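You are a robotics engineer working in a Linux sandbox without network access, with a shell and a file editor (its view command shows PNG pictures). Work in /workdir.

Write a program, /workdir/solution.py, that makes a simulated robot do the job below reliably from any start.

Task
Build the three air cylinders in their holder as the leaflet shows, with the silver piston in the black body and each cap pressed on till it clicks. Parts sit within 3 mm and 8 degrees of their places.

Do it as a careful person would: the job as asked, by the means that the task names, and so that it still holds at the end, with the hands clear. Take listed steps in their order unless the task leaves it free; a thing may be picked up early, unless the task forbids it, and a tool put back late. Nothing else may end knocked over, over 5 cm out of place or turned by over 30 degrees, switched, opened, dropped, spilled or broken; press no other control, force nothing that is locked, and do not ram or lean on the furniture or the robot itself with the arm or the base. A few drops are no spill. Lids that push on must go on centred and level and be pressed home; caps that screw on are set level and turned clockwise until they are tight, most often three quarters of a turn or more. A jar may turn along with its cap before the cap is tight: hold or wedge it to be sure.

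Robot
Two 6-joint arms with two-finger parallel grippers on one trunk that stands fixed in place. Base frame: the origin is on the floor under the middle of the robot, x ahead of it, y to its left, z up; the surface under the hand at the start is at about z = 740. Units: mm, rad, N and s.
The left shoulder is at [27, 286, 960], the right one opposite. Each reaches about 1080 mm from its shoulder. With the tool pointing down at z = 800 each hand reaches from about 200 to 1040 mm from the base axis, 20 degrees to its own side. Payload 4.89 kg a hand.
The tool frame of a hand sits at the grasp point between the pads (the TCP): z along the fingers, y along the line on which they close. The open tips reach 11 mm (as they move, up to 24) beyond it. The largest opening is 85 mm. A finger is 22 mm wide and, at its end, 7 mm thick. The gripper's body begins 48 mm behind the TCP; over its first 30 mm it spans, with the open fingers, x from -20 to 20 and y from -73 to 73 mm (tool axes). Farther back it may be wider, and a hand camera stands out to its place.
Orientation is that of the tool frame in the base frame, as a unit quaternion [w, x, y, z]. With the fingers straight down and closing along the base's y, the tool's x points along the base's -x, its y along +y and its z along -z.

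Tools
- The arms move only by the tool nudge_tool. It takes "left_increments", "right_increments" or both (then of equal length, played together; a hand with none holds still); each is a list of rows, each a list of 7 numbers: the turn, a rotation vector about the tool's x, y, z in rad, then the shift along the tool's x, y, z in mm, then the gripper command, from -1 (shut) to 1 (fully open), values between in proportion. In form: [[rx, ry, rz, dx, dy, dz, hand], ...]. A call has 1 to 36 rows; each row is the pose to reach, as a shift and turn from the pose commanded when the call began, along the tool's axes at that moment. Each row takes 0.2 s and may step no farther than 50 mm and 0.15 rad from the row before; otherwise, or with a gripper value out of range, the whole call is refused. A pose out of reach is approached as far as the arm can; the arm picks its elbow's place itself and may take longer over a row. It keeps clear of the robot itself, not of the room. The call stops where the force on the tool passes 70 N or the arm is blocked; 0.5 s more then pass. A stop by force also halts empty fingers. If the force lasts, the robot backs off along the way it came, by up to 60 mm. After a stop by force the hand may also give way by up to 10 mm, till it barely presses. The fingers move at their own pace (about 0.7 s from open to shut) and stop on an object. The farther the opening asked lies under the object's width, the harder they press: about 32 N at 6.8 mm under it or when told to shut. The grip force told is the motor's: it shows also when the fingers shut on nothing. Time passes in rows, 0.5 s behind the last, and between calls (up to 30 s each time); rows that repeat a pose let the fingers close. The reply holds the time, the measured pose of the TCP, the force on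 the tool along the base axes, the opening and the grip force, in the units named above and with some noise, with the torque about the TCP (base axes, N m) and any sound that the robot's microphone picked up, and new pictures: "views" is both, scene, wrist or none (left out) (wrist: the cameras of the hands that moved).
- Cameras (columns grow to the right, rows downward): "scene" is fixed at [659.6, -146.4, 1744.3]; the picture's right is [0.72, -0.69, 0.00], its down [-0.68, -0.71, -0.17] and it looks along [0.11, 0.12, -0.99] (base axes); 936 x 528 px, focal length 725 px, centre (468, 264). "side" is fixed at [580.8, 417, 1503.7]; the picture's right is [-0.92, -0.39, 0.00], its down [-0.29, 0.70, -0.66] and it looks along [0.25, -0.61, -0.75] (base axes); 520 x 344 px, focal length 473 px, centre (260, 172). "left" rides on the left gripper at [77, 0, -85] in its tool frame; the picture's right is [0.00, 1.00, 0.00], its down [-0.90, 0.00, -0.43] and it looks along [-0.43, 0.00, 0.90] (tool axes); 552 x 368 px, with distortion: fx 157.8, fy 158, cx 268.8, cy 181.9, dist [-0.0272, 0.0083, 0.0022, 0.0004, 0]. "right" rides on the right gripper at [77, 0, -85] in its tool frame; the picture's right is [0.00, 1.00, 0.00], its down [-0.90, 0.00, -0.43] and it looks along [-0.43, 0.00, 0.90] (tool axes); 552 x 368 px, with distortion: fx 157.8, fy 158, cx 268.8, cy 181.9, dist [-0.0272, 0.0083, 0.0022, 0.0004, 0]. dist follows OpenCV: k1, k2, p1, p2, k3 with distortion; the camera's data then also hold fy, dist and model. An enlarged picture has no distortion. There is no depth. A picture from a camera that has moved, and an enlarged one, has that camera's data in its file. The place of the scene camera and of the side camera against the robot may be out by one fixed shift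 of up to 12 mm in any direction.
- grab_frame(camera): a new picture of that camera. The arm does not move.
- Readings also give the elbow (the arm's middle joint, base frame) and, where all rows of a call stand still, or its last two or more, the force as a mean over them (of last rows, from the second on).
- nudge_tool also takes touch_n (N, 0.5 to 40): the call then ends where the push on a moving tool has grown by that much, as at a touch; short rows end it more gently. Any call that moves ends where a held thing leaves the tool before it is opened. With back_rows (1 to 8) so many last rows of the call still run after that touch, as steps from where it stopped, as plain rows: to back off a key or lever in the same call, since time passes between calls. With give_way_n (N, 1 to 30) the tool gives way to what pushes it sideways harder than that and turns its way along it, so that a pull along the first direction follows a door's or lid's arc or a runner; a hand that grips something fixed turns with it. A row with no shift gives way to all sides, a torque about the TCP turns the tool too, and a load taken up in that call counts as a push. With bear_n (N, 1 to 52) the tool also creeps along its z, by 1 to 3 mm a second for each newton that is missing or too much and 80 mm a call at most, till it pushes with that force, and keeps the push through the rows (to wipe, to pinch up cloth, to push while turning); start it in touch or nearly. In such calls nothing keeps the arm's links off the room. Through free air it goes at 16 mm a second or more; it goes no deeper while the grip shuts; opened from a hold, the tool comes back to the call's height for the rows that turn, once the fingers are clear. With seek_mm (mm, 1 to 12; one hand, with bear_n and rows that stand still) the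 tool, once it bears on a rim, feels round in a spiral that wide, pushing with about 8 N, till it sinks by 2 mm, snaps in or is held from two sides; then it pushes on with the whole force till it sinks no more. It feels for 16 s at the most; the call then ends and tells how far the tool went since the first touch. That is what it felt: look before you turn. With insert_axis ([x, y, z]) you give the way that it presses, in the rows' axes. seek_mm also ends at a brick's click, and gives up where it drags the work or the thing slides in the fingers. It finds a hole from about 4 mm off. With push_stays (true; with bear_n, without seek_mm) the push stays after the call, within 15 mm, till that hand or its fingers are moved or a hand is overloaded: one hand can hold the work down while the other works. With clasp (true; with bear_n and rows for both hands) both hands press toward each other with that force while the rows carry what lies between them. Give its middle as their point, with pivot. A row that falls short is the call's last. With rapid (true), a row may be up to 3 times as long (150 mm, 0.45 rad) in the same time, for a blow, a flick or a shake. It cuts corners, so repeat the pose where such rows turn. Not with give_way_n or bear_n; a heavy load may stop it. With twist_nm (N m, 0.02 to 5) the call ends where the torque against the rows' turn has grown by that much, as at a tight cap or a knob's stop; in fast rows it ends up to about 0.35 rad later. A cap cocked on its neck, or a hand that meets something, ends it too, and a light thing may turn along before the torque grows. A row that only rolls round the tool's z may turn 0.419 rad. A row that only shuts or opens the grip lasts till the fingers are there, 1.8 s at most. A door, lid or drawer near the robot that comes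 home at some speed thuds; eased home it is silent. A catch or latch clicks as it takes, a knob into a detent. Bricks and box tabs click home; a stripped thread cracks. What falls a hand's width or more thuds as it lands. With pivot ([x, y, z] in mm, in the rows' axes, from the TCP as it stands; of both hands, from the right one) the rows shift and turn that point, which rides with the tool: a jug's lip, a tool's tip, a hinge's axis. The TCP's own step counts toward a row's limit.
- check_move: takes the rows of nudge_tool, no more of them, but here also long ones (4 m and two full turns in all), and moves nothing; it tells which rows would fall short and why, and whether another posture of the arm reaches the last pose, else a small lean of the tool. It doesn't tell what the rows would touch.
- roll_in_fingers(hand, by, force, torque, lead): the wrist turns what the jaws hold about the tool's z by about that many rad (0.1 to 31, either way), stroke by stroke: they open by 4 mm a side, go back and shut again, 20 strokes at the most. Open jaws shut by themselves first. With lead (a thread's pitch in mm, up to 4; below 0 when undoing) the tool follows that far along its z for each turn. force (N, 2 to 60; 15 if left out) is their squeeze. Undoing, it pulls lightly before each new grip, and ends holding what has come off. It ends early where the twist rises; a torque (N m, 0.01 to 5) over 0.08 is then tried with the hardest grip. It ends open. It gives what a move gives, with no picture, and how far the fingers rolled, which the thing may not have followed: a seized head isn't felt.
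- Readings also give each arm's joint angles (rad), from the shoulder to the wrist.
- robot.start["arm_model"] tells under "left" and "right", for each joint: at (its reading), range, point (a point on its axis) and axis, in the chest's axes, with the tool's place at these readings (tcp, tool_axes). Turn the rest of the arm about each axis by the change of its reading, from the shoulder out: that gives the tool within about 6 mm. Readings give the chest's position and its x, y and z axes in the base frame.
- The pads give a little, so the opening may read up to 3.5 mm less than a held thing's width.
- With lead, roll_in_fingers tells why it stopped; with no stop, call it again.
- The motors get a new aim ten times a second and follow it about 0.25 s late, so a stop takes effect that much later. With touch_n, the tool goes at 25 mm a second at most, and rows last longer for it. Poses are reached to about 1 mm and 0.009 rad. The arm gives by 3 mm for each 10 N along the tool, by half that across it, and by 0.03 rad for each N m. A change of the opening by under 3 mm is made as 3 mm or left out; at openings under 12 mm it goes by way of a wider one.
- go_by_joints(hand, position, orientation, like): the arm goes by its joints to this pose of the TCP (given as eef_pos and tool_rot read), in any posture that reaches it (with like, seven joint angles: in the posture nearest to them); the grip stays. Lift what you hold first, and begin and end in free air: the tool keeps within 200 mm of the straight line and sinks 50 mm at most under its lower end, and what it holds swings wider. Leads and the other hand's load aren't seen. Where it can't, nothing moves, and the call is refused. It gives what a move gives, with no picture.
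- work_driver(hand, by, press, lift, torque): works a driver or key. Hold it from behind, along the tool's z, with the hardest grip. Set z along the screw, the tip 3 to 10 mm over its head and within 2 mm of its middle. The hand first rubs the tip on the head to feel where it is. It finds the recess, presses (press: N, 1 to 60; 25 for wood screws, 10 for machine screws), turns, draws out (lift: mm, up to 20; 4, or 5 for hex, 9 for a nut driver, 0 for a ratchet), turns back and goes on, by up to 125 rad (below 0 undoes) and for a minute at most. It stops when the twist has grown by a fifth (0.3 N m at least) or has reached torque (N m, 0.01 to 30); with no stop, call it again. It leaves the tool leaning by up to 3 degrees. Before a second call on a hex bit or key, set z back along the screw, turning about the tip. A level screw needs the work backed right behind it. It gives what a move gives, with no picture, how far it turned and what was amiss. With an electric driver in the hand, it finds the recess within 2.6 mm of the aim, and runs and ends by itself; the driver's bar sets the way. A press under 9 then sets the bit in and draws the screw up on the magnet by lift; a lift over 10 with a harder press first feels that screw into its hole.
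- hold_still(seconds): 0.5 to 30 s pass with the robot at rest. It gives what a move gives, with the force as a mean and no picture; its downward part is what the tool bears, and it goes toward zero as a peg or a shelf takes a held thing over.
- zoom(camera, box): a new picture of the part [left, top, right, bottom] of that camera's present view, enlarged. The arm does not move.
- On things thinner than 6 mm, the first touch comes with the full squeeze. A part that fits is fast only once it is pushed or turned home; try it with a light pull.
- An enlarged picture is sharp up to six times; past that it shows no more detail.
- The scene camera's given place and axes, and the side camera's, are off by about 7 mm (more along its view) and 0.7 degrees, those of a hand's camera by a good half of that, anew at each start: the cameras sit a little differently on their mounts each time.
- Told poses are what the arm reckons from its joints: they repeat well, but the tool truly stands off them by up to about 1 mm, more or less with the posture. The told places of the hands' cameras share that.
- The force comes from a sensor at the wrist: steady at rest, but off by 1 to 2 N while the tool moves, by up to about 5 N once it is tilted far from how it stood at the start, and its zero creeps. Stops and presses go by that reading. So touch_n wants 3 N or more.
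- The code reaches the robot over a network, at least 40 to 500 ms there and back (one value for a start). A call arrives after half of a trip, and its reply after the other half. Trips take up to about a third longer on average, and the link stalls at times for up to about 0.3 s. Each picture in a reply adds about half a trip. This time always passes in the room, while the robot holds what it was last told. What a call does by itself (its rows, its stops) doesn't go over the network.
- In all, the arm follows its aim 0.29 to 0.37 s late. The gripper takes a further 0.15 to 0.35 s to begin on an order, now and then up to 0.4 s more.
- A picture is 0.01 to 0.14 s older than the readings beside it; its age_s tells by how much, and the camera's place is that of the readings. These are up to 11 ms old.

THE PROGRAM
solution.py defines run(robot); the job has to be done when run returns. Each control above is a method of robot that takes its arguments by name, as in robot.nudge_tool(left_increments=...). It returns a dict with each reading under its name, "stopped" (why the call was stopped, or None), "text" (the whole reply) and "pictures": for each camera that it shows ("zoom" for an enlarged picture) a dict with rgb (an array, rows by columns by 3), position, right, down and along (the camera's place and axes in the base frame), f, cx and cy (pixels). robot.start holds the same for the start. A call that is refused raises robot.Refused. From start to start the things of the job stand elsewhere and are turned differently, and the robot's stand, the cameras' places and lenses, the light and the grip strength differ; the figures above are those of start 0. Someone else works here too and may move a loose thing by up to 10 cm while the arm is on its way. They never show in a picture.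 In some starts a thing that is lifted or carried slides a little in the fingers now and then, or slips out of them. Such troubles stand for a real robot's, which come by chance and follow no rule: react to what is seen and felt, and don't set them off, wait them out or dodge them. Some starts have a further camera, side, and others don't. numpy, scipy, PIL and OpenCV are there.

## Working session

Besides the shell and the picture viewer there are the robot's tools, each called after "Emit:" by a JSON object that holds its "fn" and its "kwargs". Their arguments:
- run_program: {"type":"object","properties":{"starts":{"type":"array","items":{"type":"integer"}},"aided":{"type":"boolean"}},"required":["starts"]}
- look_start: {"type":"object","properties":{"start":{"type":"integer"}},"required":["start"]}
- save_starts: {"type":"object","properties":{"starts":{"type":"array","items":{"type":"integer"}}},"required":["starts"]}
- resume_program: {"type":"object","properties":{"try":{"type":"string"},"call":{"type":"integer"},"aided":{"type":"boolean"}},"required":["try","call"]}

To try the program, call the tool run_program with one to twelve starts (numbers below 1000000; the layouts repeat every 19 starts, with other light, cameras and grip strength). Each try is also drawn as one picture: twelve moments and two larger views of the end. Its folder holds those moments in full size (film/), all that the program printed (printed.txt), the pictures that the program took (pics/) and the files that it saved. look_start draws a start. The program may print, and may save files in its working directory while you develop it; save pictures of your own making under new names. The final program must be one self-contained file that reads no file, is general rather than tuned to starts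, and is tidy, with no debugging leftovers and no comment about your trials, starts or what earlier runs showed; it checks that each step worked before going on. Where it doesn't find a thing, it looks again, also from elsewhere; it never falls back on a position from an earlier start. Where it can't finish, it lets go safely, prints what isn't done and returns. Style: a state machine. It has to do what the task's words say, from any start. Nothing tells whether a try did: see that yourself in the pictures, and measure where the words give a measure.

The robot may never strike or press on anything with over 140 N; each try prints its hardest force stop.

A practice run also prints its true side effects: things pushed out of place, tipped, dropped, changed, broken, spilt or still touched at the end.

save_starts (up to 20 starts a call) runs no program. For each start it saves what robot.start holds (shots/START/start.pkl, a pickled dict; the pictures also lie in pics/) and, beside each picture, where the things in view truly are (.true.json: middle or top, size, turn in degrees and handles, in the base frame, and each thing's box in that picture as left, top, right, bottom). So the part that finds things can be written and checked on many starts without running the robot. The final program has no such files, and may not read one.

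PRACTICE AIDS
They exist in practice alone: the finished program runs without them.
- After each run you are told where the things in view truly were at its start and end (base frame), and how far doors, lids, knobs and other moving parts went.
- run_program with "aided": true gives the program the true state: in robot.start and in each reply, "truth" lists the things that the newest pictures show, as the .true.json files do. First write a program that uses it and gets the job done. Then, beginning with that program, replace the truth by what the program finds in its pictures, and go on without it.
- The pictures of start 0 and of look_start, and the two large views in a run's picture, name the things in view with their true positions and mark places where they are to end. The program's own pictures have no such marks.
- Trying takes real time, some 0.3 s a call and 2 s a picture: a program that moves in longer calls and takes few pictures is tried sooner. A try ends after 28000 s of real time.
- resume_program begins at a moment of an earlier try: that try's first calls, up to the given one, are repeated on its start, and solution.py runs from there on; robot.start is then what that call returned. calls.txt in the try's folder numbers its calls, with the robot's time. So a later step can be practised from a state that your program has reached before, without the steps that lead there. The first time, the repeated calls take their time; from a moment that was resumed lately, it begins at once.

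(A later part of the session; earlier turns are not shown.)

```bash
cd /workdir; cat > dev/tr.sh <<'E'
#!/bin/sh
# tr.sh RUN [width] -> compact trace
sed -E "s/\"(left|right) joints allow[^\"]*\",? ?//; s/; the commanded pose is now the measured one//; s/,? ?'stops so far: [0-9]*'//" /workdir/runs/$1/printed.txt | grep -v -E "#[0-9]+ \[\]$" | cut -c1-${2:-170}
E
sh dev/tr.sh 007_start30 175 | grep -v -E "verify|insert off|pick gap|recover|injected|snap|press off" | awk '/ search /{n++; if(n>2) next} !/ search /{n=0} {print}' | head -120
```

```text
    5 #1 red body0 find_holder 
   45 #4 red body0 calibrate [([-5.9, -3.1, 6.5], [839.3, -160.7]), ([1.0, -1.4, -1.7], [839.3, -159.9])]
   50 #25 red body0 survey cca:0.96 cca:0.95 rbo:0.91 cca:0.87 bbo:0.85 sbo:0.80 bpi:0.89 ssp:0.92 spi:0.88 ssp:0.91 bpi:0.76 ssp:0.82
   83 #42 red body0 locate right lean 0.00 yaw -0.27 cost 2 [752. -29. 753.] rbo:0.94 -> PICK | 180:0.96 159:0.47 0:0.94
   98 #50 red body0 align slid [-0.25 -0.22  0.23] tilt -0.0 score 0.98 goal [ 0.35  0.03 -0.  ]
  114 #58 black body1 locate right lean 0.10 yaw 0.45 cost 6 [899. -20. 752.] bbo:0.88 -> PICK | 180:0.90 180:0.90 0:0.88
      INJECT drop of black body row 4 near [878. -67. 844.] lean 0.1
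  140 #71 black body1 survey cca:0.95 cca:0.93 cca:0.89 sbo:0.81 bpi:0.87 ssp:0.94 spi:0.89 ssp:0.91 bpi:0.77 ssp:0.84 bbo:0.55
  176 #88 black body1 locate right lean 0.60 yaw -0.23 cost 52 [952. -52. 752.] bbo/180:0.90 -> PICK | 180:0.90 151:0.38 150:0.37 132:0.36 160:0.54 0:0.56
      truth [([953.0, -52.0, 752.0], 180, 7.0)]
  200 #96 black body1 set_down [669. -40. 760.] bbo/90:0.70 yaw -0.64 lean -0.97
  207 #100 black body1 locate right lean -0.80 yaw 2.50 cost 14 [670. -38. 760.] bbo/90:0.82 -> PICK | 91:0.80 152:0.43 174:0.28 90:0.82 161:0.36 166:0.44 0:0.21
      truth [([671.0, -39.0, 760.0], 90, 53.0)]
  236 #108 black body1 set_down [669. -40. 752.] bbo:0.70 yaw 0.56 lean 0.77
  241 #113 black body1 locate right lean 0.00 yaw 0.56 cost 0 [671. -39. 753.] bbo:0.91 -> PICK | 180:0.92 152:0.51 160:0.58 0:0.91
      truth [([672.0, -40.0, 753.0], 0, 17.0)]
  257 #121 black body1 align slid [-0.38 -0.36  0.25] tilt 0.0 score 0.95 goal [ 0.14  0.42 -0.03]
  273 #129 silver body2 locate right lean 0.00 yaw 0.10 cost 0 [ 805. -349.  752.] sbo:0.88 -> PICK | 180:0.91 155:0.45 150:0.53 155:0.50 0:0.88
  288 #137 silver body2 align slid [-0.09 -0.05  0.05] tilt 0.1 score 0.93 goal [-0.11  0.23  0.15]
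  307 #147 black piston0 locate right lean 0.00 yaw 0.20 cost 0 [ 909. -246.  760.] bpi:0.95 -> PICK | 0:0.95
  320 #155 black piston0 align slid [-0.21  0.16 -0.23] tilt -0.0 score 0.98 goal [ 0.43 -0.16  0.16]
  336 #163 silver piston1 locate right lean 0.00 yaw 0.64 cost 0 [701.  53. 761.] spi:0.93 -> PICK | 0:0.93
  351 #171 silver piston1 align slid [-0.09  0.29 -0.13] tilt 0.0 score 0.89 goal [0.11 1.19 0.24]
  368 #179 black piston2 locate right lean 0.00 yaw 0.35 cost 0 [ 747. -173.  761.] bpi:0.94 -> PICK | 0:0.94
      INJECT drop of black piston row 3 near [ 765. -184.  857.] lean -0.0
  389 #192 black piston2 survey cca:0.96 cca:0.94 cca:0.83 ssp:0.88 ssp:0.84 ssp:0.54 ssp:0.53 ssp:0.41
  416 #209 black piston2 search cca:0.96 cca:0.94 cca:0.83 ssp:0.99 ssp:0.97 ssp:0.84 bpi/145:0.65 ssp:0.54 ssp:0.41
  432 #211 black piston2 locate right lean -0.30 yaw -2.07 cost 122 [ 830. -155.  798.] bpi/145:0.65 -> CHOOSE | 92:0.22 100:0.00 11:0.32 72:0.30 8:0.30 0:0.33
      truth [([840.0, -91.0, 774.0], 0, 38.0), ([674.0, -187.0, 748.0], 99, -92.0)]
  440 #215 black piston2 search cca:0.96 cca:0.94 cca:0.83 ssp:0.97 ssp:0.97 bpi/155:0.85 bpi/145:0.65 ssp:0.54 bpi/27:0.45 ssp:0.41
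  456 #217 black piston2 locate right lean 0.50 yaw 1.02 cost 105 [ 850. -153.  763.] bpi/27:0.45 -> CHOOSE | 8:0.38 8:0.39 9:0.24 95:0.00 52:0.39 84:0.36 0:0.47
      truth [([840.0, -91.0, 774.0], 0, 38.0), ([674.0, -187.0, 748.0], 99, -92.0)]
  464 #221 black piston2 search cca:0.96 cca:0.94 cca:0.83 bpi/169:0.88 ssp:0.97 ssp:0.97 bpi/145:0.65 bpi/38:0.60 bpi/155:0.51 ssp:0.54 ssp:0.41
  488 #223 black piston2 locate right lean -0.80 yaw 2.65 cost 111 [ 824. -173.  762.] bpi/38:0.60 -> CHOOSE | 36:0.39 44:0.43 44:0.28 19:0.33 70:0.31 0:0.40
      truth [([840.0, -91.0, 774.0], 0, 38.0), ([674.0, -187.0, 748.0], 99, -92.0)]
  497 #227 black piston2 search cca:0.96 cca:0.95 cca:0.94 bpi/169:0.88 ssp:0.97 ssp:0.90 bpi/145:0.65 bpi/103:0.63 bpi/38:0.60 bpi/155:0.51 ssp:0.41
  518 #229 black piston2 locate left lean 0.60 yaw 0.01 cost 87 [ 673. -187.  747.] bpi/99:0.78 -> PICK | 99:0.78 49:0.32 99:0.78 67:0.46 121:0.48 67:0.46 0:0.27
      truth [([840.0, -91.0, 774.0], 0, 38.0), ([674.0, -187.0, 748.0], 99, -92.0)]
Setback in pick: the fingers met something on their way to the black piston
  535 #238 black piston2 survey cca:0.96 cca:0.95 cca:0.84 ssp:0.91 ssp:0.89 ssp:0.51 ssp:0.50
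  563 #255 black piston2 search cca:0.96 cca:0.95 cca:0.85 ssp:0.89 ssp:0.89 bpi/98:0.67 ssp:0.54 ssp:0.53 ssp:0.47
  583 #257 black piston2 locate left lean 0.60 yaw 0.01 cost 85 [ 673. -187.  747.] bpi/98:0.76 -> PICK | 98:0.76 62:0.47 50:0.37 98:0.76 63:0.45 119:0.44 0:0.29
      truth [([840.0, -91.0, 774.0], 0, 38.0), ([674.0, -187.0, 748.0], 99, -92.0)]
Setback in pick: the fingers met something on their way to the black piston
  600 #266 black piston2 survey cca:0.95 cca:0.94 cca:0.83 ssp:0.91 ssp:0.88 ssp:0.55 ssp:0.53
  629 #283 black piston2 search cca:0.95 cca:0.94 cca:0.90 ssp:0.91 bpi/98:0.58 ssp:0.55 ssp:0.52 ssp:0.52 ssp:0.51
  650 #285 black piston2 locate left lean 0.60 yaw 0.01 cost 84 [ 673. -187.  747.] bpi/98:0.78 -> PICK | 46:0.30 62:0.48 98:0.78 98:0.77 61:0.49 122:0.47 0:0.24
      truth [([840.0, -91.0, 774.0], 0, 38.0), ([674.0, -187.0, 748.0], 99, -92.0)]
Setback in pick: the fingers met something on their way to the black piston
  666 #294 black piston2 survey cca:0.95 cca:0.94 cca:0.82 ssp:0.90 ssp:0.87 ssp:0.59 ssp:0.51 spi:0.40 ssp:0.41
  694 #311 black piston2 search cca:0.95 cca:0.94 cca:0.84 ssp:0.89 ssp:0.87 ssp:0.61 bpi/98:0.53 ssp:0.57 ssp:0.48 ssp:0.41
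  714 #313 black piston2 locate left lean -1.00 yaw -3.13 cost 59 [ 673. -187.  747.] bpi/99:0.84 -> PICK | 99:0.83 49:0.35 69:0.45 61:0.48 99:0.84 122:0.50 0:0.29
      truth [([840.0, -91.0, 774.0], 0, 38.0), ([674.0, -187.0, 748.0], 99, -92.0)]
  743 #323 black piston2 set_down [ 669. -130.  760.] bpi:0.70 yaw -0.73 lean 0.73
  754 #328 black piston2 locate right lean 0.00 yaw 0.45 cost 0 [ 668. -129.  761.] bpi:0.95 -> PICK | 0:0.95
      truth [([840.0, -91.0, 774.0], 0, 38.0), ([669.0, -129.0, 760.0], 0, 60.0)]
  768 #337 black piston2 align slid [-0.13  0.24 -0.03] tilt -0.1 score 0.98 goal [ 0.41  0.66 -0.02]
  786 #345 spring0 locate right lean 0.00 yaw 0.31 cost 0 [ 725. -210.  748.] ssp:1.08 -> PICK | 0:1.08
      INJECT drop of spring row 2 near [ 725. -210.  838.] lean 0.0
  807 #358 spring0 survey cca:0.95 cca:0.94 cca:0.86 ssp:0.88 ssp:0.87 ssp:0.86
  839 #375 spring0 locate right lean 0.00 yaw 0.77 cost 1 [833.  10. 748.] ssp:1.04 -> PICK | 24:0.81 21:0.89 39:0.78 19:0.92 149:0.86 0:1.04
      truth [([834.0, 9.0, 748.0], 0, -15.0), ([724.0, -211.0, 748.0], 0, 63.0), ([752.0, -337.0, 748.0], 0, 117.0)]
  852 #383 spring0 align slid [-0.15 -0.08 -0.15] tilt -0.0 score 1.06 goal [ 0.18 -0.01  0.1 ]
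  870 #392 spring1 locate right lean 0.00 yaw 0.12 cost 0 [ 751. -336.  749.] ssp:1.03 -> PICK | 20:0.82 0:1.03
      INJECT drop of spring row 1 near [ 751. -336.  815.] lean 0.0
  890 #405 spring1 survey cca:0.95 cca:0.95 cca:0.85 ssp:0.98 ssp:0.84
  919 #422 spring1 locate right lean 0.00 yaw 0.12 cost 0 [ 751. -336.  748.] ssp:1.02 -> PICK | 19:0.87 0:1.02
      truth [([840.0, -91.0, 768.0], 0, -40.0), ([724.0, -211.0, 748.0], 0, 63.0), ([751.0, -336.0, 748.0], 0, 107.0)]
  932 #430 spring1 align slid [0.11 0.08 0.15] tilt -0.0 score 1.09 goal [0.65 1.12 0.12]
  949 #438 spring2 locate right lean 0.00 yaw 0.30 cost 0 [ 724. -211.  748.] ssp:1.01 -> PICK | 19:0.83 91:0.76 0:1.01
Setback in pick: the spring is no longer where it was
  960 #445 spring2 survey cca:0.95 cca:0.94 cca:0.86 ssp:0.92 spi:0.42
  990 #462 spring2 locate right lean 0.00 yaw 0.20 cost 0 [ 728. -287.  749.] ssp:1.03 -> PICK | 0:1.03
      INJECT drop of spring row 4 near [ 773. -264.  839.] lean 0.0
 1019 #480 spring2 survey cca:0.95 cca:0.94 cca:0.85
 1047 #497 spring2 search cca:0.95 cca:0.94 cca:0.85 ssp/20:0.94 ssp/91:0.87 ssp/67:0.72 ssp/78:0.72 ssp/99:0.49
 1064 #499 spring2 locate right lean -0.70 yaw -1.74 cost 12 [ 747. -284.  746.] ssp/80:0.70 -> PICK | 95:0.57 80:0.70 75:0.62 28:0.61 0:0.61
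      truth [([840.0, -91.0, 768.0], 0, -40.0), ([747.0, -283.0, 747.0], 90, -97.0), ([841.0, -159.0, 768.0], 0, 130.0)]
 1089 #507 spring2 set_down [ 699. -310.  748.] ssp:0.70 yaw 0.17 lean 0.69
 1095 #512 spring2 locate right lean 0.30 yaw 0.00 cost 49 [ 862. -173.  760.] ssp/67:0.72 -> CHOOSE | 94:0.65 100:0.46 162:0.00 105:0.65 156:0.00 103:0.29 0:0.00
      truth [([840.0, -91.0, 768.0], 0, -40.0), ([699.0, -310.0, 747.0], 90, -169.0), ([841.0, -159.0, 768.0], 0, 130.0)]
 1104 #516 spring2 locate right lean -0.00 yaw 0.01 cost 147 [ 814. -154.  746.] ssp/76:0.55 -> PICK | 62:0.00 63:0.13 76:0.55 94:0.23 54:0.00 60:0.32 0:0.22
      truth [([840.0, -91.0, 768.0], 0, -40.0), ([699.0, -310.0, 747.0], 90, -169.0), ([841.0, -159.0, 768.0], 0, 130.0)]
Setback in pick: the fingers met something on their way to the spring
 1120 #524 spring2 survey cca:0.94 cca:0.94 cca:0.85 ssp:0.46
 1149 #541 spring2 locate right lean 0.30 yaw 0.85 cost 2 [ 701. -313.  748.] ssp/30:0.61 -> PICK | 38:0.60 151:0.53 30:0.61 115:0.60 65:0.58 119:0.62 0:0.48
      truth [([840.0, -91.0, 768.0], 0, -40.0), ([699.0, -310.0, 747.0], 90, -169.0), ([841.0, -160.0, 768.0], 0, 130.0)]
      #548 ['stopped in row 1 (right hand): the held thing left the tool']
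Setback in pick: stopped in row 1 (right hand): the held thing left the tool
 1164 #550 spring2 survey cca:0.95 cca:0.95 cca:0.86 spi:0.49
 1193 #567 spring2 search cca:0.95 cca:0.95 cca:0.94 ssp/93:0.68 spi:0.46
 1207 #569 spring2 locate right lean 0.00 yaw 0.18 cost 0 [ 708. -301.  748.] ssp:0.61 -> PICK | 119:0.60 45:0.57 94:0.55 95:0.66 149:0.61 152:0.64 0:0.61
      truth [([840.0, -91.0, 768.0], 0, -40.0), ([709.0, -298.0, 747.0], 90, 163.0), ([841.0, -160.0, 768.0], 0, 130.0)]
 1220 #577 spring2 align slid [ 0.01 -0.05 -0.01] tilt -0.0 score 0.54 goal [0.94 0.09 0.11]
 1227 #582 spring2 align slid [0.05 0.05 0.04] tilt -0.0 score 0.52 goal [0.94 0.53 0.15]
      #587 ['the right tool went since the first touch: [-1.2, 1.8, 0.0]']
 1253 #588 spring2 align slid [ 0.01 -0.11 -0.  ] tilt -0.0 score 0.53 goal [0.28 0.85 0.09]
      #595 ['the right tool went since the first touch: [2.3, 0.4, -0.1]']
Setback in insert: the spring does not go in
 1301 #606 spring2 survey cca:0.95 cca:0.94 cca:0.86 ssp:0.47
 1331 #623 spring2 locate right lean -0.60 yaw 0.30 cost 6 [ 700. -311.  752.] ssp/66:0.61 -> PICK | 39:0.59 125:0.50 66:0.61 21:0.56 145:0.54 0:0.47
      truth [([840.0, -91.0, 768.0], 0, -40.0), ([701.0, -311.0, 747.0], 90, -170.0), ([841.0, -160.0, 768.0], 0, 130.0)]
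      #631 ['stopped in row 8 (right hand): the held thing left the tool']
 1344 #631 spring2 set_down [881. 312. 748.] ssp:0.35 yaw 0.24 lean -0.09
Setback in set_down: stopped in row 8 (right hand): the held thing left the tool
      #632 ['heard: thud, thud']
 1351 #635 spring2 survey cca:0.95 cca:0.95 cca:0.85
 1378 #652 spring2 search cca:0.95 cca:0.95 cca:0.94 ssp/145:0.69
 1383 #654 spring2 search cca:0.95 cca:0.95 cca:0.94 ssp/145:0.69
 1405 #658 spring2 locate right lean 0.30 yaw -0.80 cost 49 [ 851. -245.  762.] ssp/89:0.54 -> PICK | 150:0.50 151:0.64 89:0.54 155:0.45 21:0.48 105:0.51 0:0.12
      truth [([840.0, -91.0, 768.0], 0, -40.0), ([543.0, -214.0, 7.0], 90, 98.0), ([841.0, -160.0, 768.0], 0, 130.0)]
Setback in pick: the spring is no longer where it was
 1419 #665 spring2 survey cca:0.95 cca:0.94 cca:0.86
 1446 #682 spring2 search cca:0.95 cca:0.94 cca:0.86 ssp/97:0.90 ssp/95:0.77 ssp/73:0.65
 1462 #684 spring2 locate right lean 0.30 yaw 0.61 cost 59 [ 858. -219.  751.] ssp/73:0.79 -> PICK | 20:0.20 21:0.46 73:0.79 115:0.60 157:0.68 0:0.27
      truth [([840.0, -91.0, 768.0], 0, -40.0), ([543.0, -214.0, 7.0], 90, 98.0), ([841.0, -160.0, 768.0], 0, 130.0)]
Setback in pick: the spring is no longer where it was
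 1470 #691 spring2 skip 
 1476 #691 cap0 locate right lean 0.00 yaw 0.67 cost 0 [719. 101. 747.] cca:0.95 -> PICK | 21:0.68 155:0.45 0:0.95
      INJECT drop of cap row 6 near [773.  16. 836.] lean 0.0
```

```bash
cd /workdir; cat > dev/bad.sh <<'E'
#!/bin/sh
sh /workdir/dev/tr.sh $1 ${2:-165} | grep -v -E "insert off|pick gap|recover $|injected|snap|press off| survey | align slid .* score (0.9|1\.)" | grep -v -E " locate .* lean 0.[0-3].* cost 1?[0-9] \[.*\] ...:(0.[89]|1\.).*PICK" | awk '/ search /{n++; if(n>1) next} !/ search /{n=0} /truth/{if(p!~/locate/) next} /verify/{if($0!~/, 0\.[0-7][0-9]?\)\]$/) next} {print; p=$0}' | sed -E 's/\.0([],)])/\1/g'
E
sh dev/bad.sh 007_start31 | head -80
```

```text
    5 #1 red body0 find_holder 
   45 #4 red body0 calibrate [([1.6, -3.8, 7.8], [839.3, -161.2]), ([1.5, -1.4, -0.8], [840.4, -160.9])]
      INJECT drop of red body row 3 near [ 890. -119.  843.] lean -0.0
      INJECT drop of black piston row 7 near [761.  17. 857.] lean 0.0
  305 #144 black piston0 search cca:0.90 cca:0.90 cca:0.83 bpi/100:0.88 bpi:0.87 ssp:0.94 ssp:0.94 spi:0.88 ssp:0.89 bpi/36:0.68 spi:0.43
  322 #146 black piston0 locate right lean -0.90 yaw 1.79 cost 183 [ 840. -154.  752.] bpi/163:0.67 -> PICK | 161:0.63 159:0.44 175:0.40 163:0.67 152:0.44 159:0.44 0
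      truth [([762, 76, 748], 99, 114), ([943, -374, 760], 0, -81)]
Setback in pick: the fingers met something on their way to the black piston
  372 #169 black piston0 search cca:0.90 cca:0.90 cca:0.83 bpi:0.88 ssp:0.94 spi:0.90 bpi/173:0.80 ssp:0.87 ssp:0.71 bpi/148:0.56 bpi/159:0.53 spi:0.45
  570 #194 black piston0 locate right lean -0.00 yaw 1.57 cost 42 [762.  75. 748.] bpi/99:0.68 -> PICK | 26:0.39 99:0.68 31:0.36 45:0.39 47:0.34 21:0.40 0:0.22
      truth [([762, 76, 748], 99, 114), ([943, -374, 760], 0, -81)]
  592 #203 black piston0 set_down [ 670. -191.  748.] bpi/98:0.70 yaw 0.36 lean 0.02
  597 #207 black piston0 locate right lean -0.90 yaw 0.36 cost 53 [ 671. -192.  747.] bpi/100:0.77 -> PICK | 100:0.77 48:0.31 61:0.32 100:0.77 73:0.06 63:0.31 0:0.18
      truth [([670, -191, 748], 99, 27), ([943, -374, 760], 0, -81)]
  621 #215 black piston0 set_down [ 670. -401.  760.] bpi:0.70 yaw 0.03 lean 0.84
      INJECT drop of silver piston row 4 near [ 782. -125.  857.] lean 0.0
  720 #268 silver piston1 search cca:0.91 cca:0.90 cca:0.83 ssp:0.96 ssp:0.93 ssp:0.89 bpi:0.77 spi/148:0.81 spi/24:0.68 spi/89:0.61 spi/96:0.51 spi:0.44
  740 #270 silver piston1 locate right lean -0.40 yaw -0.20 cost 106 [ 803. -131.  754.] spi/69:0.70 -> PICK | 69:0.70 123:0.38 90:0.28 39:0.41 93:0.37 85:0.45 0:0.2
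      truth [([802, -130, 754], 69, -95)]
  764 #278 silver piston1 set_down [ 670. -161.  760.] spi:0.70 yaw 0.40 lean 0.80
  770 #282 silver piston1 locate right lean -0.80 yaw -1.16 cost 70 [ 831. -226.  794.] spi/148:0.81 -> CHOOSE | 95:0.00 83:0.41 99:0.30 98:0.00 73:0.39 147:0.49 0:0
      truth [([669, -160, 760], 0, -49)]
  781 #286 silver piston1 locate right lean -1.00 yaw 2.37 cost 146 [ 837. -238.  753.] spi/100:0.52 -> PICK | 69:0.25 63:0.40 76:0.38 86:0.32 100:0.52 94:0.33 0:0.3
      truth [([669, -160, 760], 0, -49)]
Setback in pick: the fingers met something on their way to the silver piston
      INJECT drop of black piston row 5 near [ 727. -344.  857.] lean -0.0
  917 #354 black piston2 search cca:0.90 cca:0.90 cca:0.84 ssp:0.94 ssp:0.89 ssp:0.88 bpi/114:0.65 bpi/30:0.57
  939 #356 black piston2 locate 
      truth [([751, -362, 748], 99, -116), ([840, -90, 774], 0, -61)]
Setback in locate: the black piston is out of reach
  979 #376 black piston2 search cca:0.91 cca:0.90 cca:0.84 ssp:0.95 ssp:0.94 ssp:0.89 bpi/165:0.76 bpi/170:0.68
 1128 #396 black piston2 locate right lean -0.00 yaw -1.21 cost 43 [ 751. -363.  748.] bpi/99:0.73 -> PICK | 99:0.73 32:0.50 107:0.63 42:0.39 28:0.49 65:0.47 0:0.16
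      truth [([751, -362, 748], 99, -116), ([840, -90, 774], 0, -61)]
 1153 #404 black piston2 set_down [ 670. -401.  748.] bpi/98:0.70 yaw 0.03 lean 0.01
 1158 #408 black piston2 locate right lean -0.90 yaw 0.04 cost 12 [ 671. -401.  747.] bpi/100:0.79 -> PICK | 100:0.78 100:0.79 43:0.14 120:0.06 45:0.30 43:0.32 0:0.1
      truth [([670, -400, 748], 99, -51), ([840, -90, 774], 0, -61)]
 1182 #416 black piston2 set_down [ 670. -401.  760.] bpi:0.70 yaw 0.03 lean 0.84
 1213 #435 black piston2 verify [([0.4, 0.4], 0.9), ([0.1, 0.3], 0.79)]
      INJECT drop of spring row 5 near [ 787. -263.  838.] lean 0.0
 1270 #464 spring0 search cca:0.90 cca:0.90 cca:0.83 ssp/69:1.13 ssp/109:0.96 ssp:0.95 ssp/75:0.91 ssp:0.84 ssp/102:0.74
 1290 #466 spring0 locate right lean -0.20 yaw 0.15 cost 115 [ 864. -220.  745.] ssp/66:0.62 -> PICK | 40:0.64 66:0.62 114:0.65 73:0.71 152:0.00 0:0.00
      truth [([668, -76, 748], 0, 104), ([788, -259, 765], 0, 137), ([787, -256, 748], 0, -10)]
Setback in pick: the fingers met something on their way to the spring
 1333 #489 spring0 search cca:0.90 cca:0.89 cca:0.84 ssp:0.96 ssp:0.91 ssp/92:0.91 ssp/95:0.79 ssp/147:0.72 ssp/43:0.56 ssp/95:0.51 ssp/97:0.49
 1355 #491 spring0 locate right lean -0.00 yaw 1.68 cost 62 [ 845. -184.  762.] ssp/95:0.79 -> CHOOSE | 94:0.29 101:0.04 43:0.00 92:0.10 71:0.00 93:0.14 0:0.04
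      truth [([668, -76, 748], 0, 104), ([788, -259, 765], 0, 137), ([787, -256, 748], 0, -10)]
 1364 #495 spring0 locate right lean 0.30 yaw -0.16 cost 5 [ 846. -160.  780.] ssp/31:0.55 -> PICK | 36:0.16 89:0.38 133:0.61 125:0.15 17:0.15 31:0.55 0:0.00
      truth [([668, -76, 748], 0, 104), ([788, -259, 765], 0, 137), ([787, -256, 748], 0, -10)]
Setback in pick: the spring is no longer where it was
 1402 #517 spring0 search cca:0.91 cca:0.90 cca:0.85 ssp:0.95 ssp/112:0.90 ssp:0.81 ssp/93:0.77 spi:0.49 spi:0.40
 1418 #519 spring0 locate right lean -0.30 yaw -0.85 cost 91 [ 830. -220.  762.] ssp/112:0.90 -> CHOOSE | 152:0.29 44:0.23 38:0.17 160:0.29 20:0.16 14:0.31 0:0.29
      truth [([668, -76, 748], 0, 104), ([788, -259, 765], 0, 137), ([787, -256, 748], 0, -10)]
 1427 #523 spring0 locate right lean -0.90 yaw 2.54 cost 103 [ 824. -147.  748.] ssp/93:0.77 -> CHOOSE | 95:0.41 94:0.30 58:0.37 111:0.46 112:0.05 76:0.17 0:0.00
      truth [([668, -76, 748], 0, 104), ([788, -259, 765], 0, 137), ([787, -256, 748], 0, -10)]
 1435 #527 spring0 search cca:0.91 cca:0.90 cca:0.85 ssp:0.95 ssp/112:0.90 ssp/132:0.89 ssp/61:0.78 ssp/93:0.77 ssp/71:0.73 ssp:0.70 spi:0.40
 1454 #529 spring0 locate right lean -0.80 yaw -1.06 cost 17 [ 848. -244.  769.] ssp/61:0.78 -> CHOOSE | 75:0.52 70:0.22 38:0.46 20:0.15 41:0.33 0:0.13
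      truth [([668, -76, 748], 0, 104), ([788, -259, 765], 0, 137), ([787, -256, 748], 0, -10)]
 1464 #533 spring0 locate right lean 0.20 yaw -0.20 cost 45 [ 807. -154.  785.] ssp/71:0.73 -> CHOOSE | 73:0.36 65:0.40 68:0.36 71:0.47 65:0.33 71:0.04 0:0.16
      truth [([668, -76, 748], 0, 104), ([788, -259, 765], 0, 137), ([787, -256, 748], 0, -10)]
 1472 #537 spring0 search cca:0.91 cca:0.90 cca:0.85 ssp/71:0.97 ssp:0.95 ssp/132:0.89 ssp/61:0.78 ssp/93:0.77 ssp/71:0.73 ssp/53:0.63 spi:0.50 spi:0.40
 1506 #541 spring0 locate right lean -0.70 yaw 1.87 cost 23 [675. -33. 749.] ssp/70:0.54 -> CHOOSE | 71:0.06 93:0.01 77:0.00 93:0.01 106:0.01 0:0.02
      truth [([668, -76, 748], 0, 104), ([788, -259, 765], 0, 137), ([787, -256, 748], 0, -10)]
 1514 #545 spring0 search cca:0.98 cca:0.91 cca:0.85 ssp:1.01 ssp/71:0.97 ssp/132:0.89 ssp/61:0.78 ssp/93:0.77 ssp/48:0.75 ssp/130:0.74 ssp/71:0.73 ssp/48:0.68 ssp/5
 1524 #547 spring0 locate right lean 0.60 yaw -0.04 cost 135 [973. -69. 750.] ssp/130:0.74 -> CHOOSE | 123:0.25 120:0.26 55:0.00 51:0.07 102:0.04 105:0.00 0:0.15
      truth [([668, -76, 748], 0, 104), ([788, -259, 765], 0, 137), ([787, -256, 748], 0, -10)]
 1532 #551 spring0 locate right lean 0.60 yaw 0.00 cost 169 [973. -42. 750.] ssp/48:0.68 -> CHOOSE | 50:0.33 125:0.30 129:0.34 49:0.15 128:0.25 55:0.00 0:0.05
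      truth [([668, -76, 748], 0, 104), ([788, -259, 765], 0, 137), ([787, -256, 748], 0, -10)]
 1539 #555 spring0 locate right lean 0.60 yaw -0.00 cost 195 [ 974. -147.  748.] ssp/48:0.75 -> CHOOSE | 122:0.00 122:0.00 54:0.00 55:0.08 59:0.00 58:0.00 0:0.05
      truth [([668, -76, 748], 0, 104), ([788, -259, 765], 0, 137), ([787, -256, 748], 0, -10)]
 1546 #559 spring0 search cca:0.98 cca:0.91 cca:0.85 ssp:1.01 ssp/71:0.97 ssp/132:0.89 ssp:0.84 ssp/61:0.78 ssp/93:0.77 ssp/48:0.75 ssp/130:0.74 ssp/71:0.73 ssp/51:0
 1561 #561 spring0 locate right lean 0.50 yaw 0.52 cost 157 [ 829. -241.  762.] ssp/69:0.51 -> PICK | 35:0.15 120:0.53 69:0.51 60:0.56 11:0.07 0:0.34
      truth [([668, -76, 748], 0, 104), ([788, -259, 765], 0, 137), ([787, -256, 748], 0, -10)]
Setback in pick: the spring is no longer where it was
 1602 #583 spring0 search cca:0.91 cca:0.90 cca:0.83 ssp/69:1.05 ssp:0.95 ssp:0.81 ssp/38:0.71 ssp/68:0.65 ssp/96:0.56 spi:0.45
 1621 #585 spring0 locate 
      truth [([668, -76, 748], 0, 104), ([788, -259, 765], 0, 137), ([787, -256, 748], 0, -10)]
Setback in locate: the spring is out of reach
 1627 #591 spring0 verify [([-0.4, -0.1], 0.94), ([-0.5, -0.2], 0.86), ([1, -1.7], 0.72)]
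 1640 #592 spring1 locate left lean -0.90 yaw -3.15 cost 59 [ 815. -163.  748.] ssp/96:0.56 -> CHOOSE | 132:0.00 72:0.00 2:0.09 18:0.03 172:0.09 29:0.02 0:0.00
 1656 #597 spring1 locate right lean -1.00 yaw 2.38 cost 136 [ 851. -166.  750.] ssp/96:0.51 -> PICK | 90:0.31 63:0.24 34:0.26 95:0.55 96:0.51 0:0.05
```

```bash
cd /workdir; sh dev/bad.sh 007_start32 150 | head -60
```

```text
    5 #1 red body0 find_holder 
   47 #4 red body0 calibrate [([-1.4, 4.2, 1.8], [839.7, -159.4]), ([-3.3, -0.6, -1], [840.4, -161.2])]
   93 #40 red body0 locate left lean 0.35 yaw -0.33 cost 21 [992.  97. 752.] rbo:0.94 -> PICK | 180:0.97 154:0.52 0:0.94
      INJECT drop of red body row 1 near [987.  99. 823.] lean 0.4
  157 #68 red body0 locate left lean 0.40 yaw -0.32 cost 24 [1008.  105.  752.] rbo:0.97 -> PICK | 180:0.97 0:0.97
      truth [([1007, 104, 752], 0, 18)]
      #76 ['stopped in row 7 (left hand): the held thing left the tool']
  172 #76 red body0 align slid [0. 0. 0.] tilt 0.0 score 0.00 goal [0. 0. 0.]
Setback in align: stopped in row 7 (left hand): the held thing left the tool
  220 #95 red body0 locate left lean 0.35 yaw -0.35 cost 21 [984.  78. 752.] rbo:0.97 -> PICK | 180:0.97 0:0.97
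      truth [([983, 78, 752], 0, -18)]
      INJECT drop of black body row 6 near [759.  36. 843.] lean -0.0
      INJECT drop of silver piston row 6 near [816. -62. 856.] lean -0.0
  480 #217 silver piston1 search cca:0.97 cca:0.93 cca:0.91 bpi:0.87 ssp:0.93 spi/26:0.89 ssp:0.85 ssp:0.71 spi/98:0.61 spi/97:0.48
  500 #219 silver piston1 locate 
      truth [([814, 2, 747], 95, -60)]
Setback in locate: the silver piston is out of reach
  545 #239 silver piston1 search cca:0.97 cca:0.93 cca:0.90 bpi:0.89 ssp:0.84 spi/169:0.78 ssp:0.75 ssp:0.75 spi/39:0.55 spi:0.54 spi/149:0.48 spi/156
  562 #241 silver piston1 locate right lean -0.90 yaw 2.44 cost 14 [ 960. -236.  761.] spi/39:0.55 -> CHOOSE | 148:0.07 42:0.04 122:0.04 122:0.02 74:0
      truth [([814, 2, 747], 95, -60)]
  579 #245 silver piston1 locate left lean -1.00 yaw 1.56 cost 59 [ 879. -177.  789.] spi/156:0.47 -> CHOOSE | 84:0.00 90:0.00 90:0.00 95:0.00 95:0.00
      truth [([814, 2, 747], 95, -60)]
  595 #250 silver piston1 locate right lean -0.20 yaw 2.37 cost 298 [ 960. -401.  761.] spi/149:0.48 -> CHOOSE | 42:0.00 86:0.31 116:0.28 86:0.30 73:0
      truth [([814, 2, 747], 95, -60)]
  605 #255 silver piston1 locate right lean 0.35 yaw 0.19 cost 71 [ 823. -164.  760.] spi:0.54 -> CHOOSE | 174:0.00 155:0.22 149:0.13 69:0.20 17:0.39 
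      truth [([814, 2, 747], 95, -60)]
  616 #259 silver piston1 search cca:0.97 cca:0.93 ssp:0.84 spi/169:0.78 ssp:0.75 ssp:0.75 spi/169:0.67 bpi:0.58 spi/39:0.55 spi/149:0.48 spi/156:0.47
  631 #261 silver piston1 locate right lean 0.40 yaw 0.03 cost 45 [ 844. -284.  791.] spi/73:0.45 -> CHOOSE | 41:0.21 57:0.35 60:0.35 114:0.30 35:0.37
      truth [([814, 2, 747], 95, -60)]
  642 #265 silver piston1 search cca:0.97 cca:0.93 bpi:0.92 ssp:0.95 ssp:0.84 spi/169:0.78 ssp:0.75 spi/169:0.67 spi/123:0.65 spi/39:0.55 spi/149:0.48
  654 #267 silver piston1 locate right lean -0.40 yaw -0.22 cost 121 [ 837. -230.  754.] spi/70:0.63 -> PICK | 70:0.63 98:0.24 102:0.38 84:0.47 160:0.
      truth [([814, 2, 747], 95, -60)]
Setback in pick: the fingers met something on their way to the silver piston
  704 #290 silver piston1 search cca:0.97 cca:0.93 cca:0.90 spi/172:0.96 bpi:0.81 ssp:0.83 spi/92:0.78 ssp:0.77 ssp:0.76 spi/61:0.46 ssp:0.41
  724 #292 silver piston1 locate right lean 0.40 yaw 0.01 cost 103 [ 855. -185.  751.] spi/61:0.46 -> CHOOSE | 119:0.44 118:0.31 40:0.12 120:0.34 120:
      truth [([814, 2, 747], 95, -60)]
  735 #296 silver piston1 locate right lean -1.00 yaw -1.23 cost 152 [ 845. -232.  745.] spi/103:0.83 -> PICK | 103:0.83 77:0.58 98:0.40 91:0.44 90:0.
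      truth [([814, 2, 747], 95, -60)]
Setback in pick: the silver piston is no longer where it was
  786 #318 silver piston1 search cca:0.97 cca:0.93 cca:0.91 spi/168:0.96 bpi:0.84 ssp:0.85 ssp:0.80 ssp:0.73 spi/93:0.57 spi/152:0.53 spi/158:0.51 spi
  811 #320 silver piston1 locate left lean -0.90 yaw 1.62 cost 62 [ 877. -172.  790.] spi/158:0.51 -> CHOOSE | 0:0.00 0:0.00 0:0.00 20:0.00 20:0.00 0:
      truth [([814, 2, 747], 95, -60)]
  820 #325 silver piston1 locate left lean -0.80 yaw 1.70 cost 159 [ 852. -241.  755.] spi/93:0.57 -> CHOOSE | 0:0.00 0:0.00 0:0.00 20:0.00 20:0.00 0:
      truth [([814, 2, 747], 95, -60)]
  832 #329 silver piston1 search cca:0.97 cca:0.93 cca:0.91 spi/168:0.96 bpi:0.85 ssp:0.85 ssp:0.80 ssp:0.73 spi/66:0.57 spi/93:0.57 spi/159:0.56 spi/
  849 #332 silver piston1 locate right lean 0.60 yaw -0.12 cost 360 [ 984. -416.  754.] spi/66:0.57 -> CHOOSE | 173:0.26 163:0.23 92:0.17 162:0.13 130
      truth [([814, 2, 747], 95, -60)]
  855 #336 silver piston1 search cca:0.97 cca:0.93 cca:0.91 spi/168:0.96 bpi:0.85 ssp:0.86 ssp:0.85 ssp:0.80 spi/153:0.69 spi/118:0.59 spi/66:0.57 spi
  867 #338 silver piston1 locate right lean 0.60 yaw 0.01 cost 121 [ 838. -270.  789.] spi/118:0.59 -> CHOOSE | 121:0.17 89:0.11 116:0.37 116:0.36 113
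      truth [([814, 2, 747], 95, -60)]
  876 #342 silver piston1 search cca:0.97 cca:0.93 cca:0.91 bpi:0.90 spi/168:0.96 ssp:0.86 spi/99:0.82 ssp:0.85 spi/22:0.79 ssp:0.80 spi/153:0.69 spi/
  899 #344 silver piston1 locate right lean 0.30 yaw 2.64 cost 121 [ 836. -229.  754.] spi/76:0.68 -> PICK | 94:0.21 97:0.58 97:0.57 87:0.00 95:0.00 7
      truth [([814, 2, 747], 95, -60)]
Setback in pick: the silver piston is no longer where it was
  955 #367 silver piston1 search cca:0.97 cca:0.93 cca:0.90 bpi:0.82 spi/165:0.84 spi/96:0.81 ssp:0.84 ssp:0.79 ssp:0.73 spi/170:0.53
  977 #369 silver piston1 locate right lean -0.90 yaw 1.54 cost 148 [ 849. -242.  746.] spi/96:0.81 -> CHOOSE | 79:0.54 119:0.48 101:0.42 101:0.48 88:
      truth [([814, 2, 747], 95, -60)]
  986 #373 silver piston1 search cca:0.97 cca:0.93 cca:0.87 spi/165:0.84 spi/96:0.81 ssp:0.84 ssp:0.79 ssp:0.73 bpi:0.54 spi:0.54 spi/170:0.53 spi/88:
 1002 #375 silver piston1 locate right lean -0.80 yaw -1.04 cost 135 [842. -82. 745.] spi/88:0.51 -> CHOOSE | 153:0.31 11:0.28 4:0.00 118:0.16 66:0.13
      truth [([814, 2, 747], 95, -60)]
```

```bash
cd /workdir; for s in 33 34 35; do echo == $s; sh dev/bad.sh 007_start$s 130 | grep -v -E "CHOOSE|search" | awk '/truth/{if(p!~/locate/) next} {print; p=$0}' | head -48; done
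```

```text
== 33
    6 #1 red body0 find_holder 
   42 #4 red body0 calibrate [([0.8, -1.3, -2.1], [840.4, -110.8]), ([-0.8, -0.6, -1.8], [840.4, -111.5])]
   82 #40 red body0 locate left lean 0.50 yaw -0.86 cost 31 [1008.   81.  752.] rbo:0.96 -> PICK | 180:0.97 121:0.51 0:0.96
      INJECT drop of red body row 6 near [918.  25. 846.] lean 0.5
      INJECT drop of silver body row 1 near [ 894. -310.  820.] lean 0.0
      INJECT drop of black piston row 6 near [840. -42. 857.] lean 0.0
  374 #180 black piston0 locate right lean -0.90 yaw -1.73 cost 57 [876.  39. 747.] bpi/99:0.76 -> PICK | 99:0.76 71:0.29 94:0.58 
      truth [([876, 40, 748], 99, -7), ([660, -352, 760], 0, -83)]
  400 #189 black piston0 set_down [670.  69. 760.] bpi:0.70 yaw 0.67 lean 0.82
  486 #241 black piston2 verify [([0.1, 0.2], 0.91), ([0.1, -0], 0.79)]
      INJECT drop of spring row 2 near [ 921. -257.  838.] lean 0.0
      INJECT drop of spring row 1 near [917. -40. 816.] lean 0.2
      INJECT drop of cap row 1 near [694. -43. 814.] lean 0.0
      INJECT drop of cap row 7 near [ 819. -125.  836.] lean 0.0
  860 #445 cap1 locate right lean 0.60 yaw -0.06 cost 51 [ 776. -145.  747.] cca/179:0.89 -> PICK | 179:0.89 179:0.89 154:0.49 22:
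      truth [([895, -144, 747], 0, -89), ([775, -144, 747], 180, 152), ([841, -40, 779], 0, -4)]
  887 #453 cap1 set_down [ 670. -141.  760.] cca/90:0.70 yaw -0.77 lean -0.97
  893 #457 cap1 locate right lean -0.80 yaw 2.36 cost 14 [ 674. -139.  760.] cca/90:0.83 -> PICK | 123:0.28 116:0.38 66:0.44 173:0
      truth [([895, -144, 747], 0, -89), ([673, -138, 760], 90, 45), ([841, -40, 779], 0, -4)]
      #465 ['stopped in row 5 (right hand): the held thing left the tool']
  910 #465 cap1 set_down [582. 139. 760.] bpi:0.30 yaw 2.26 lean -0.72
Setback in set_down: stopped in row 5 (right hand): the held thing left the tool
 1369 #583 cap2 locate right lean 0.00 yaw 0.38 cost 84 [ 841. -112.  745.] cca:0.57 -> PICK | 29:0.56 15:0.44 31:0.53 35:0.36 175
Setback in pick: the fingers met something on their way to the cap
 1443 #608 cap2 locate right lean 0.10 yaw -0.18 cost 21 [ 852. -116.  762.] cca/72:0.73 -> PICK | 70:0.38 72:0.73 125:0.32 59:0.3
 1470 #616 cap2 set_down [ 730. -111.  748.] cca:0.70 yaw 1.63 lean -1.15
Setback in choose: no cap is within sight and reach
Setback in choose: no cap is within sight and reach
Setback in choose: no cap is within sight and reach
 2317 #808 cap2 skip 
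 2322 #808  finish 
Not done: cap of the right cylinder.
wall 4507 cpu 1309
== 34
    5 #1 red body0 find_holder 
   44 #4 red body0 calibrate [([1.3, -1.8, -5.3], [839.8, -60.5]), ([4.4, 1.4, 1.9], [840, -59.7])]
      INJECT drop of red body row 7 near [823.  23. 843.] lean 0.0
  144 #69 red body0 locate right lean 0.30 yaw 0.08 cost 2 [793.  10. 761.] rbo/34:0.88 -> PICK | 146:0.88 32:0.86 146:0.87 33:0.8
      truth [([793, 10, 761], 33, 20)]
  168 #77 red body0 set_down [730.   0. 752.] rbo:0.70 yaw 0.56 lean -0.29
      INJECT drop of black piston row 6 near [768. -52. 857.] lean 0.0
      INJECT drop of silver piston row 7 near [922. 137. 857.] lean 0.1
  405 #198 silver piston1 locate left lean -0.70 yaw -2.32 cost 134 [943. 143. 747.] spi/96:0.73 -> PICK | 96:0.73 66:0.39 49:0.41
      truth [([943, 144, 747], 95, -44)]
  432 #206 silver piston1 set_down [730. 150. 747.] spi/95:0.70 yaw 0.82 lean -0.72
  442 #211 silver piston1 locate right lean 0.60 yaw 0.82 cost 14 [731. 152. 746.] spi/96:0.68 -> PICK | 117:0.40 21:0.38 96:0.68 
      truth [([731, 151, 747], 95, 135)]
  464 #220 silver piston1 set_down [700. -30. 760.] spi:0.70 yaw -0.65 lean -1.08
  484 #233 silver piston1 align slid [0.05 0.49 0.36] tilt -0.1 score 0.89 goal [0.14 0.52 0.25]
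      INJECT drop of black piston row 1 near [ 859. -271.  834.] lean 0.0
  559 #269 black piston2 locate right lean 0.60 yaw -0.02 cost 40 [ 821. -258.  748.] bpi/99:0.76 -> PICK | 99:0.76 99:0.75 68:0.3
      truth [([840, 10, 774], 0, 30), ([821, -258, 748], 99, 69)]
      #277 ['stopped in row 6 (right hand): the held thing left the tool']
  573 #277 black piston2 set_down [885. 417. 748.] ssp:0.30 yaw -0.04 lean 0.33
Setback in set_down: stopped in row 6 (right hand): the held thing left the tool
  620 #296 black piston2 locate right lean 0.60 yaw -0.01 cost 70 [ 790. -238.  747.] bpi/99:0.76 -> PICK | 99:0.76 99:0.76 72:0.3
      truth [([840, 10, 774], 0, 30), ([790, -239, 748], 99, -89)]
Setback in pick: the fingers met something on their way to the black piston
  676 #319 black piston2 locate right lean 0.60 yaw -0.01 cost 71 [ 790. -238.  747.] bpi/99:0.75 -> PICK | 99:0.75 99:0.75 83:0.4
      truth [([840, 10, 774], 0, 30), ([790, -239, 748], 99, -89)]
Setback in pick: the fingers met something on their way to the black piston
  731 #342 black piston2 locate right lean 0.60 yaw -0.01 cost 70 [ 790. -238.  748.] bpi/99:0.73 -> PICK | 99:0.73 99:0.73 67:0.3
      truth [([840, 10, 774], 0, 30), ([790, -239, 748], 99, -89)]
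Setback in pick: the fingers met something on their way to the black piston
  786 #365 black piston2 locate right lean 0.60 yaw -0.01 cost 73 [ 790. -238.  747.] bpi/99:0.73 -> PICK | 99:0.73 99:0.72 84:0.4
      truth [([840, 10, 774], 0, 30), ([790, -239, 748], 99, -89)]
Setback in pick: the fingers met something on their way to the black piston
  842 #388 black piston2 locate right lean 0.60 yaw -0.01 cost 73 [ 790. -238.  747.] bpi/99:0.75 -> PICK | 99:0.75 99:0.75 65:0.3
      truth [([840, 10, 774], 0, 30), ([790, -239, 748], 99, -89)]
Setback in pick: the fingers met something on their way to the black piston
  898 #411 black piston2 locate right lean 0.60 yaw -0.01 cost 71 [ 790. -238.  747.] bpi/99:0.78 -> PICK | 99:0.77 99:0.78 70:0.3
      truth [([840, 10, 774], 0, 30), ([790, -239, 748], 99, -89)]
Setback in pick: the fingers met something on their way to the black piston
  954 #434 black piston2 locate right lean 0.60 yaw -0.02 cost 69 [ 790. -238.  748.] bpi/100:0.73 -> PICK | 99:0.73 100:0.73 74:0
      truth [([840, 10, 774], 0, 30), ([790, -239, 748], 99, -89)]
Setback in pick: the fingers met something on their way to the black piston
  967 #442 black piston2 skip 
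      INJECT drop of spring row 7 near [772.  49. 839.] lean -0.0
  994 #458 spring0 verify [([0.1, 0.2], 0.94), ([-0.3, 0.3], 0.87), ([-1.7, 2], 0.67)]
      INJECT drop of cap row 3 near [ 775. -153.  837.] lean -0.0
 1116 #519 cap1 locate right lean 0.60 yaw 0.43 cost 50 [ 747. -111.  747.] cca/179:0.90 -> PICK | 179:0.90 24:0.69 19:0.76 20:0.7
      truth [([747, -112, 747], 180, -116), ([781, -278, 747], 0, -56), ([840, 10, 779], 0, 124)]
== 35
    4 #1 red body0 find_holder 
   41 #4 red body0 calibrate [([-0.9, -0.4, 0], [840, -61]), ([-1.2, 1.6, 6.8], [840.7, -60.4])]
      INJECT drop of silver body row 4 near [791. -51. 843.] lean 0.0
  210 #102 silver body2 locate right lean 0.50 yaw 2.29 cost 91 [ 836. -128.  758.] sbo/177:0.60 -> PICK | 160:0.46 175:0.51 163:0
      truth [([706, -63, 752], 180, -25)]
Setback in pick: the silver body is no longer where it was
  341 #142 silver body2 locate right lean 0.60 yaw 0.53 cost 50 [707. -63. 752.] sbo/180:0.87 -> PICK | 180:0.87 165:0.47 157:0.43
      truth [([706, -63, 752], 180, -25)]
  365 #150 silver body2 set_down [ 671. -150.  760.] sbo/90:0.70 yaw -0.78 lean -0.97
  375 #155 silver body2 locate left lean -0.80 yaw -0.77 cost 14 [ 672. -151.  760.] sbo/90:0.87 -> LOCATE | 152:0.41 158:0.35 149
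      truth [([672, -150, 760], 90, -135)]
  391 #160 silver body2 locate right lean -0.80 yaw -0.79 cost 12 [ 673. -150.  760.] sbo/88:0.87 -> PICK | 161:0.30 174:0.36 141:
      truth [([672, -150, 760], 90, -135)]
  416 #169 silver body2 set_down [ 731. -330.  752.] sbo:0.70 yaw 0.13 lean 0.74
  437 #177 silver body2 locate right lean -0.80 yaw 0.18 cost 50 [ 732. -330.  751.] sbo/180:0.95 -> PICK | 180:0.95 157:0.49 157:
      truth []
  459 #185 silver body2 set_down [ 731. -330.  760.] sbo/90:0.70 yaw -0.27 lean 0.77
      #287 ['the right forearm leant on something, up to 52 N', 'stopped in row 5 (right hand): the arm was blocked']
  779 #287 silver body2 locate right lean -0.30 yaw -1.57 cost 6 [ 892. -627.  763.] sbo/51:0.57 -> None | 116:0.00 125:0.00 62:0.
      truth [([730, -330, 760], 90, -105)]
Setback in locate: stopped in row 5 (right hand): the arm was blocked
      #288 ['the right forearm leant on something, up to 10 N']
      #289 ['the right forearm leant on something, up to 9 N']
      #305 ['the right forearm leant on something, up to 42 N', 'stopped in row 5 (right hand): the arm was blocked (forearm on so
  810 #305 silver body2 locate right lean 0.30 yaw -1.58 cost 45 [ 946. -625.  764.] sbo/130:0.62 -> None | 64:0.00 125:0.00 130:0
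      truth [([730, -330, 760], 90, -105)]
Setback in locate: stopped in row 5 (right hand): the arm was blocked (forearm on something outside)
      #306 ['the right forearm leant on something, up to 13 N']
      #307 ['the right forearm leant on something, up to 10 N']
      #333 ['the right forearm leant on something, up to 35 N', 'stopped in row 5 (right hand): the arm was blocked (forearm on so
  877 #333 silver body2 locate right lean -0.30 yaw -1.57 cost 6 [ 749. -624.  765.] sbo/51:0.52 -> None | 115:0.00 127:0.00 51:0.
      truth [([730, -330, 760], 90, -105)]
Setback in locate: stopped in row 5 (right hand): the arm was blocked (forearm on something outside)
      #351 ['the right forearm leant on something, up to 49 N', 'stopped in row 5 (right hand): the arm was blocked (forearm on so
  910 #351 silver body2 locate right lean -0.10 yaw -0.50 cost 42 [ 898. -638.  767.] sbo/121:0.70 -> None | 50:0.61 121:0.70 138:
      truth [([730, -330, 760], 90, -105)]
Setback in locate: stopped in row 5 (right hand): the arm was blocked (forearm on something outside)
      #352 ['the right forearm leant on something, up to 10 N']
  911 #353 silver body2 skip 
      #353 ['the right forearm leant on something, up to 10 N']
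      INJECT drop of black piston row 2 near [ 894. -164.  857.] lean 0.0
      INJECT drop of silver piston row 5 near [853. -40. 858.] lean 0.1
 1104 #439 silver piston1 locate left lean 0.60 yaw -1.30 cost 19 [935.  -5. 747.] spi/95:0.76 -> PICK | 95:0.76 95:0.76 122:0.45 
      truth [([936, -4, 747], 95, -164)]
 1125 #448 silver piston1 set_down [671. 210. 760.] spi:0.70 yaw -0.73 lean -1.05
 1159 #465 silver piston1 align slid [-0.13 -0.22  0.06] tilt -0.1 score 0.88 goal [-0.05  0.39  0.27]
      INJECT drop of spring row 1 near [624. -38. 815.] lean 0.0
 1343 #569  finish 
```

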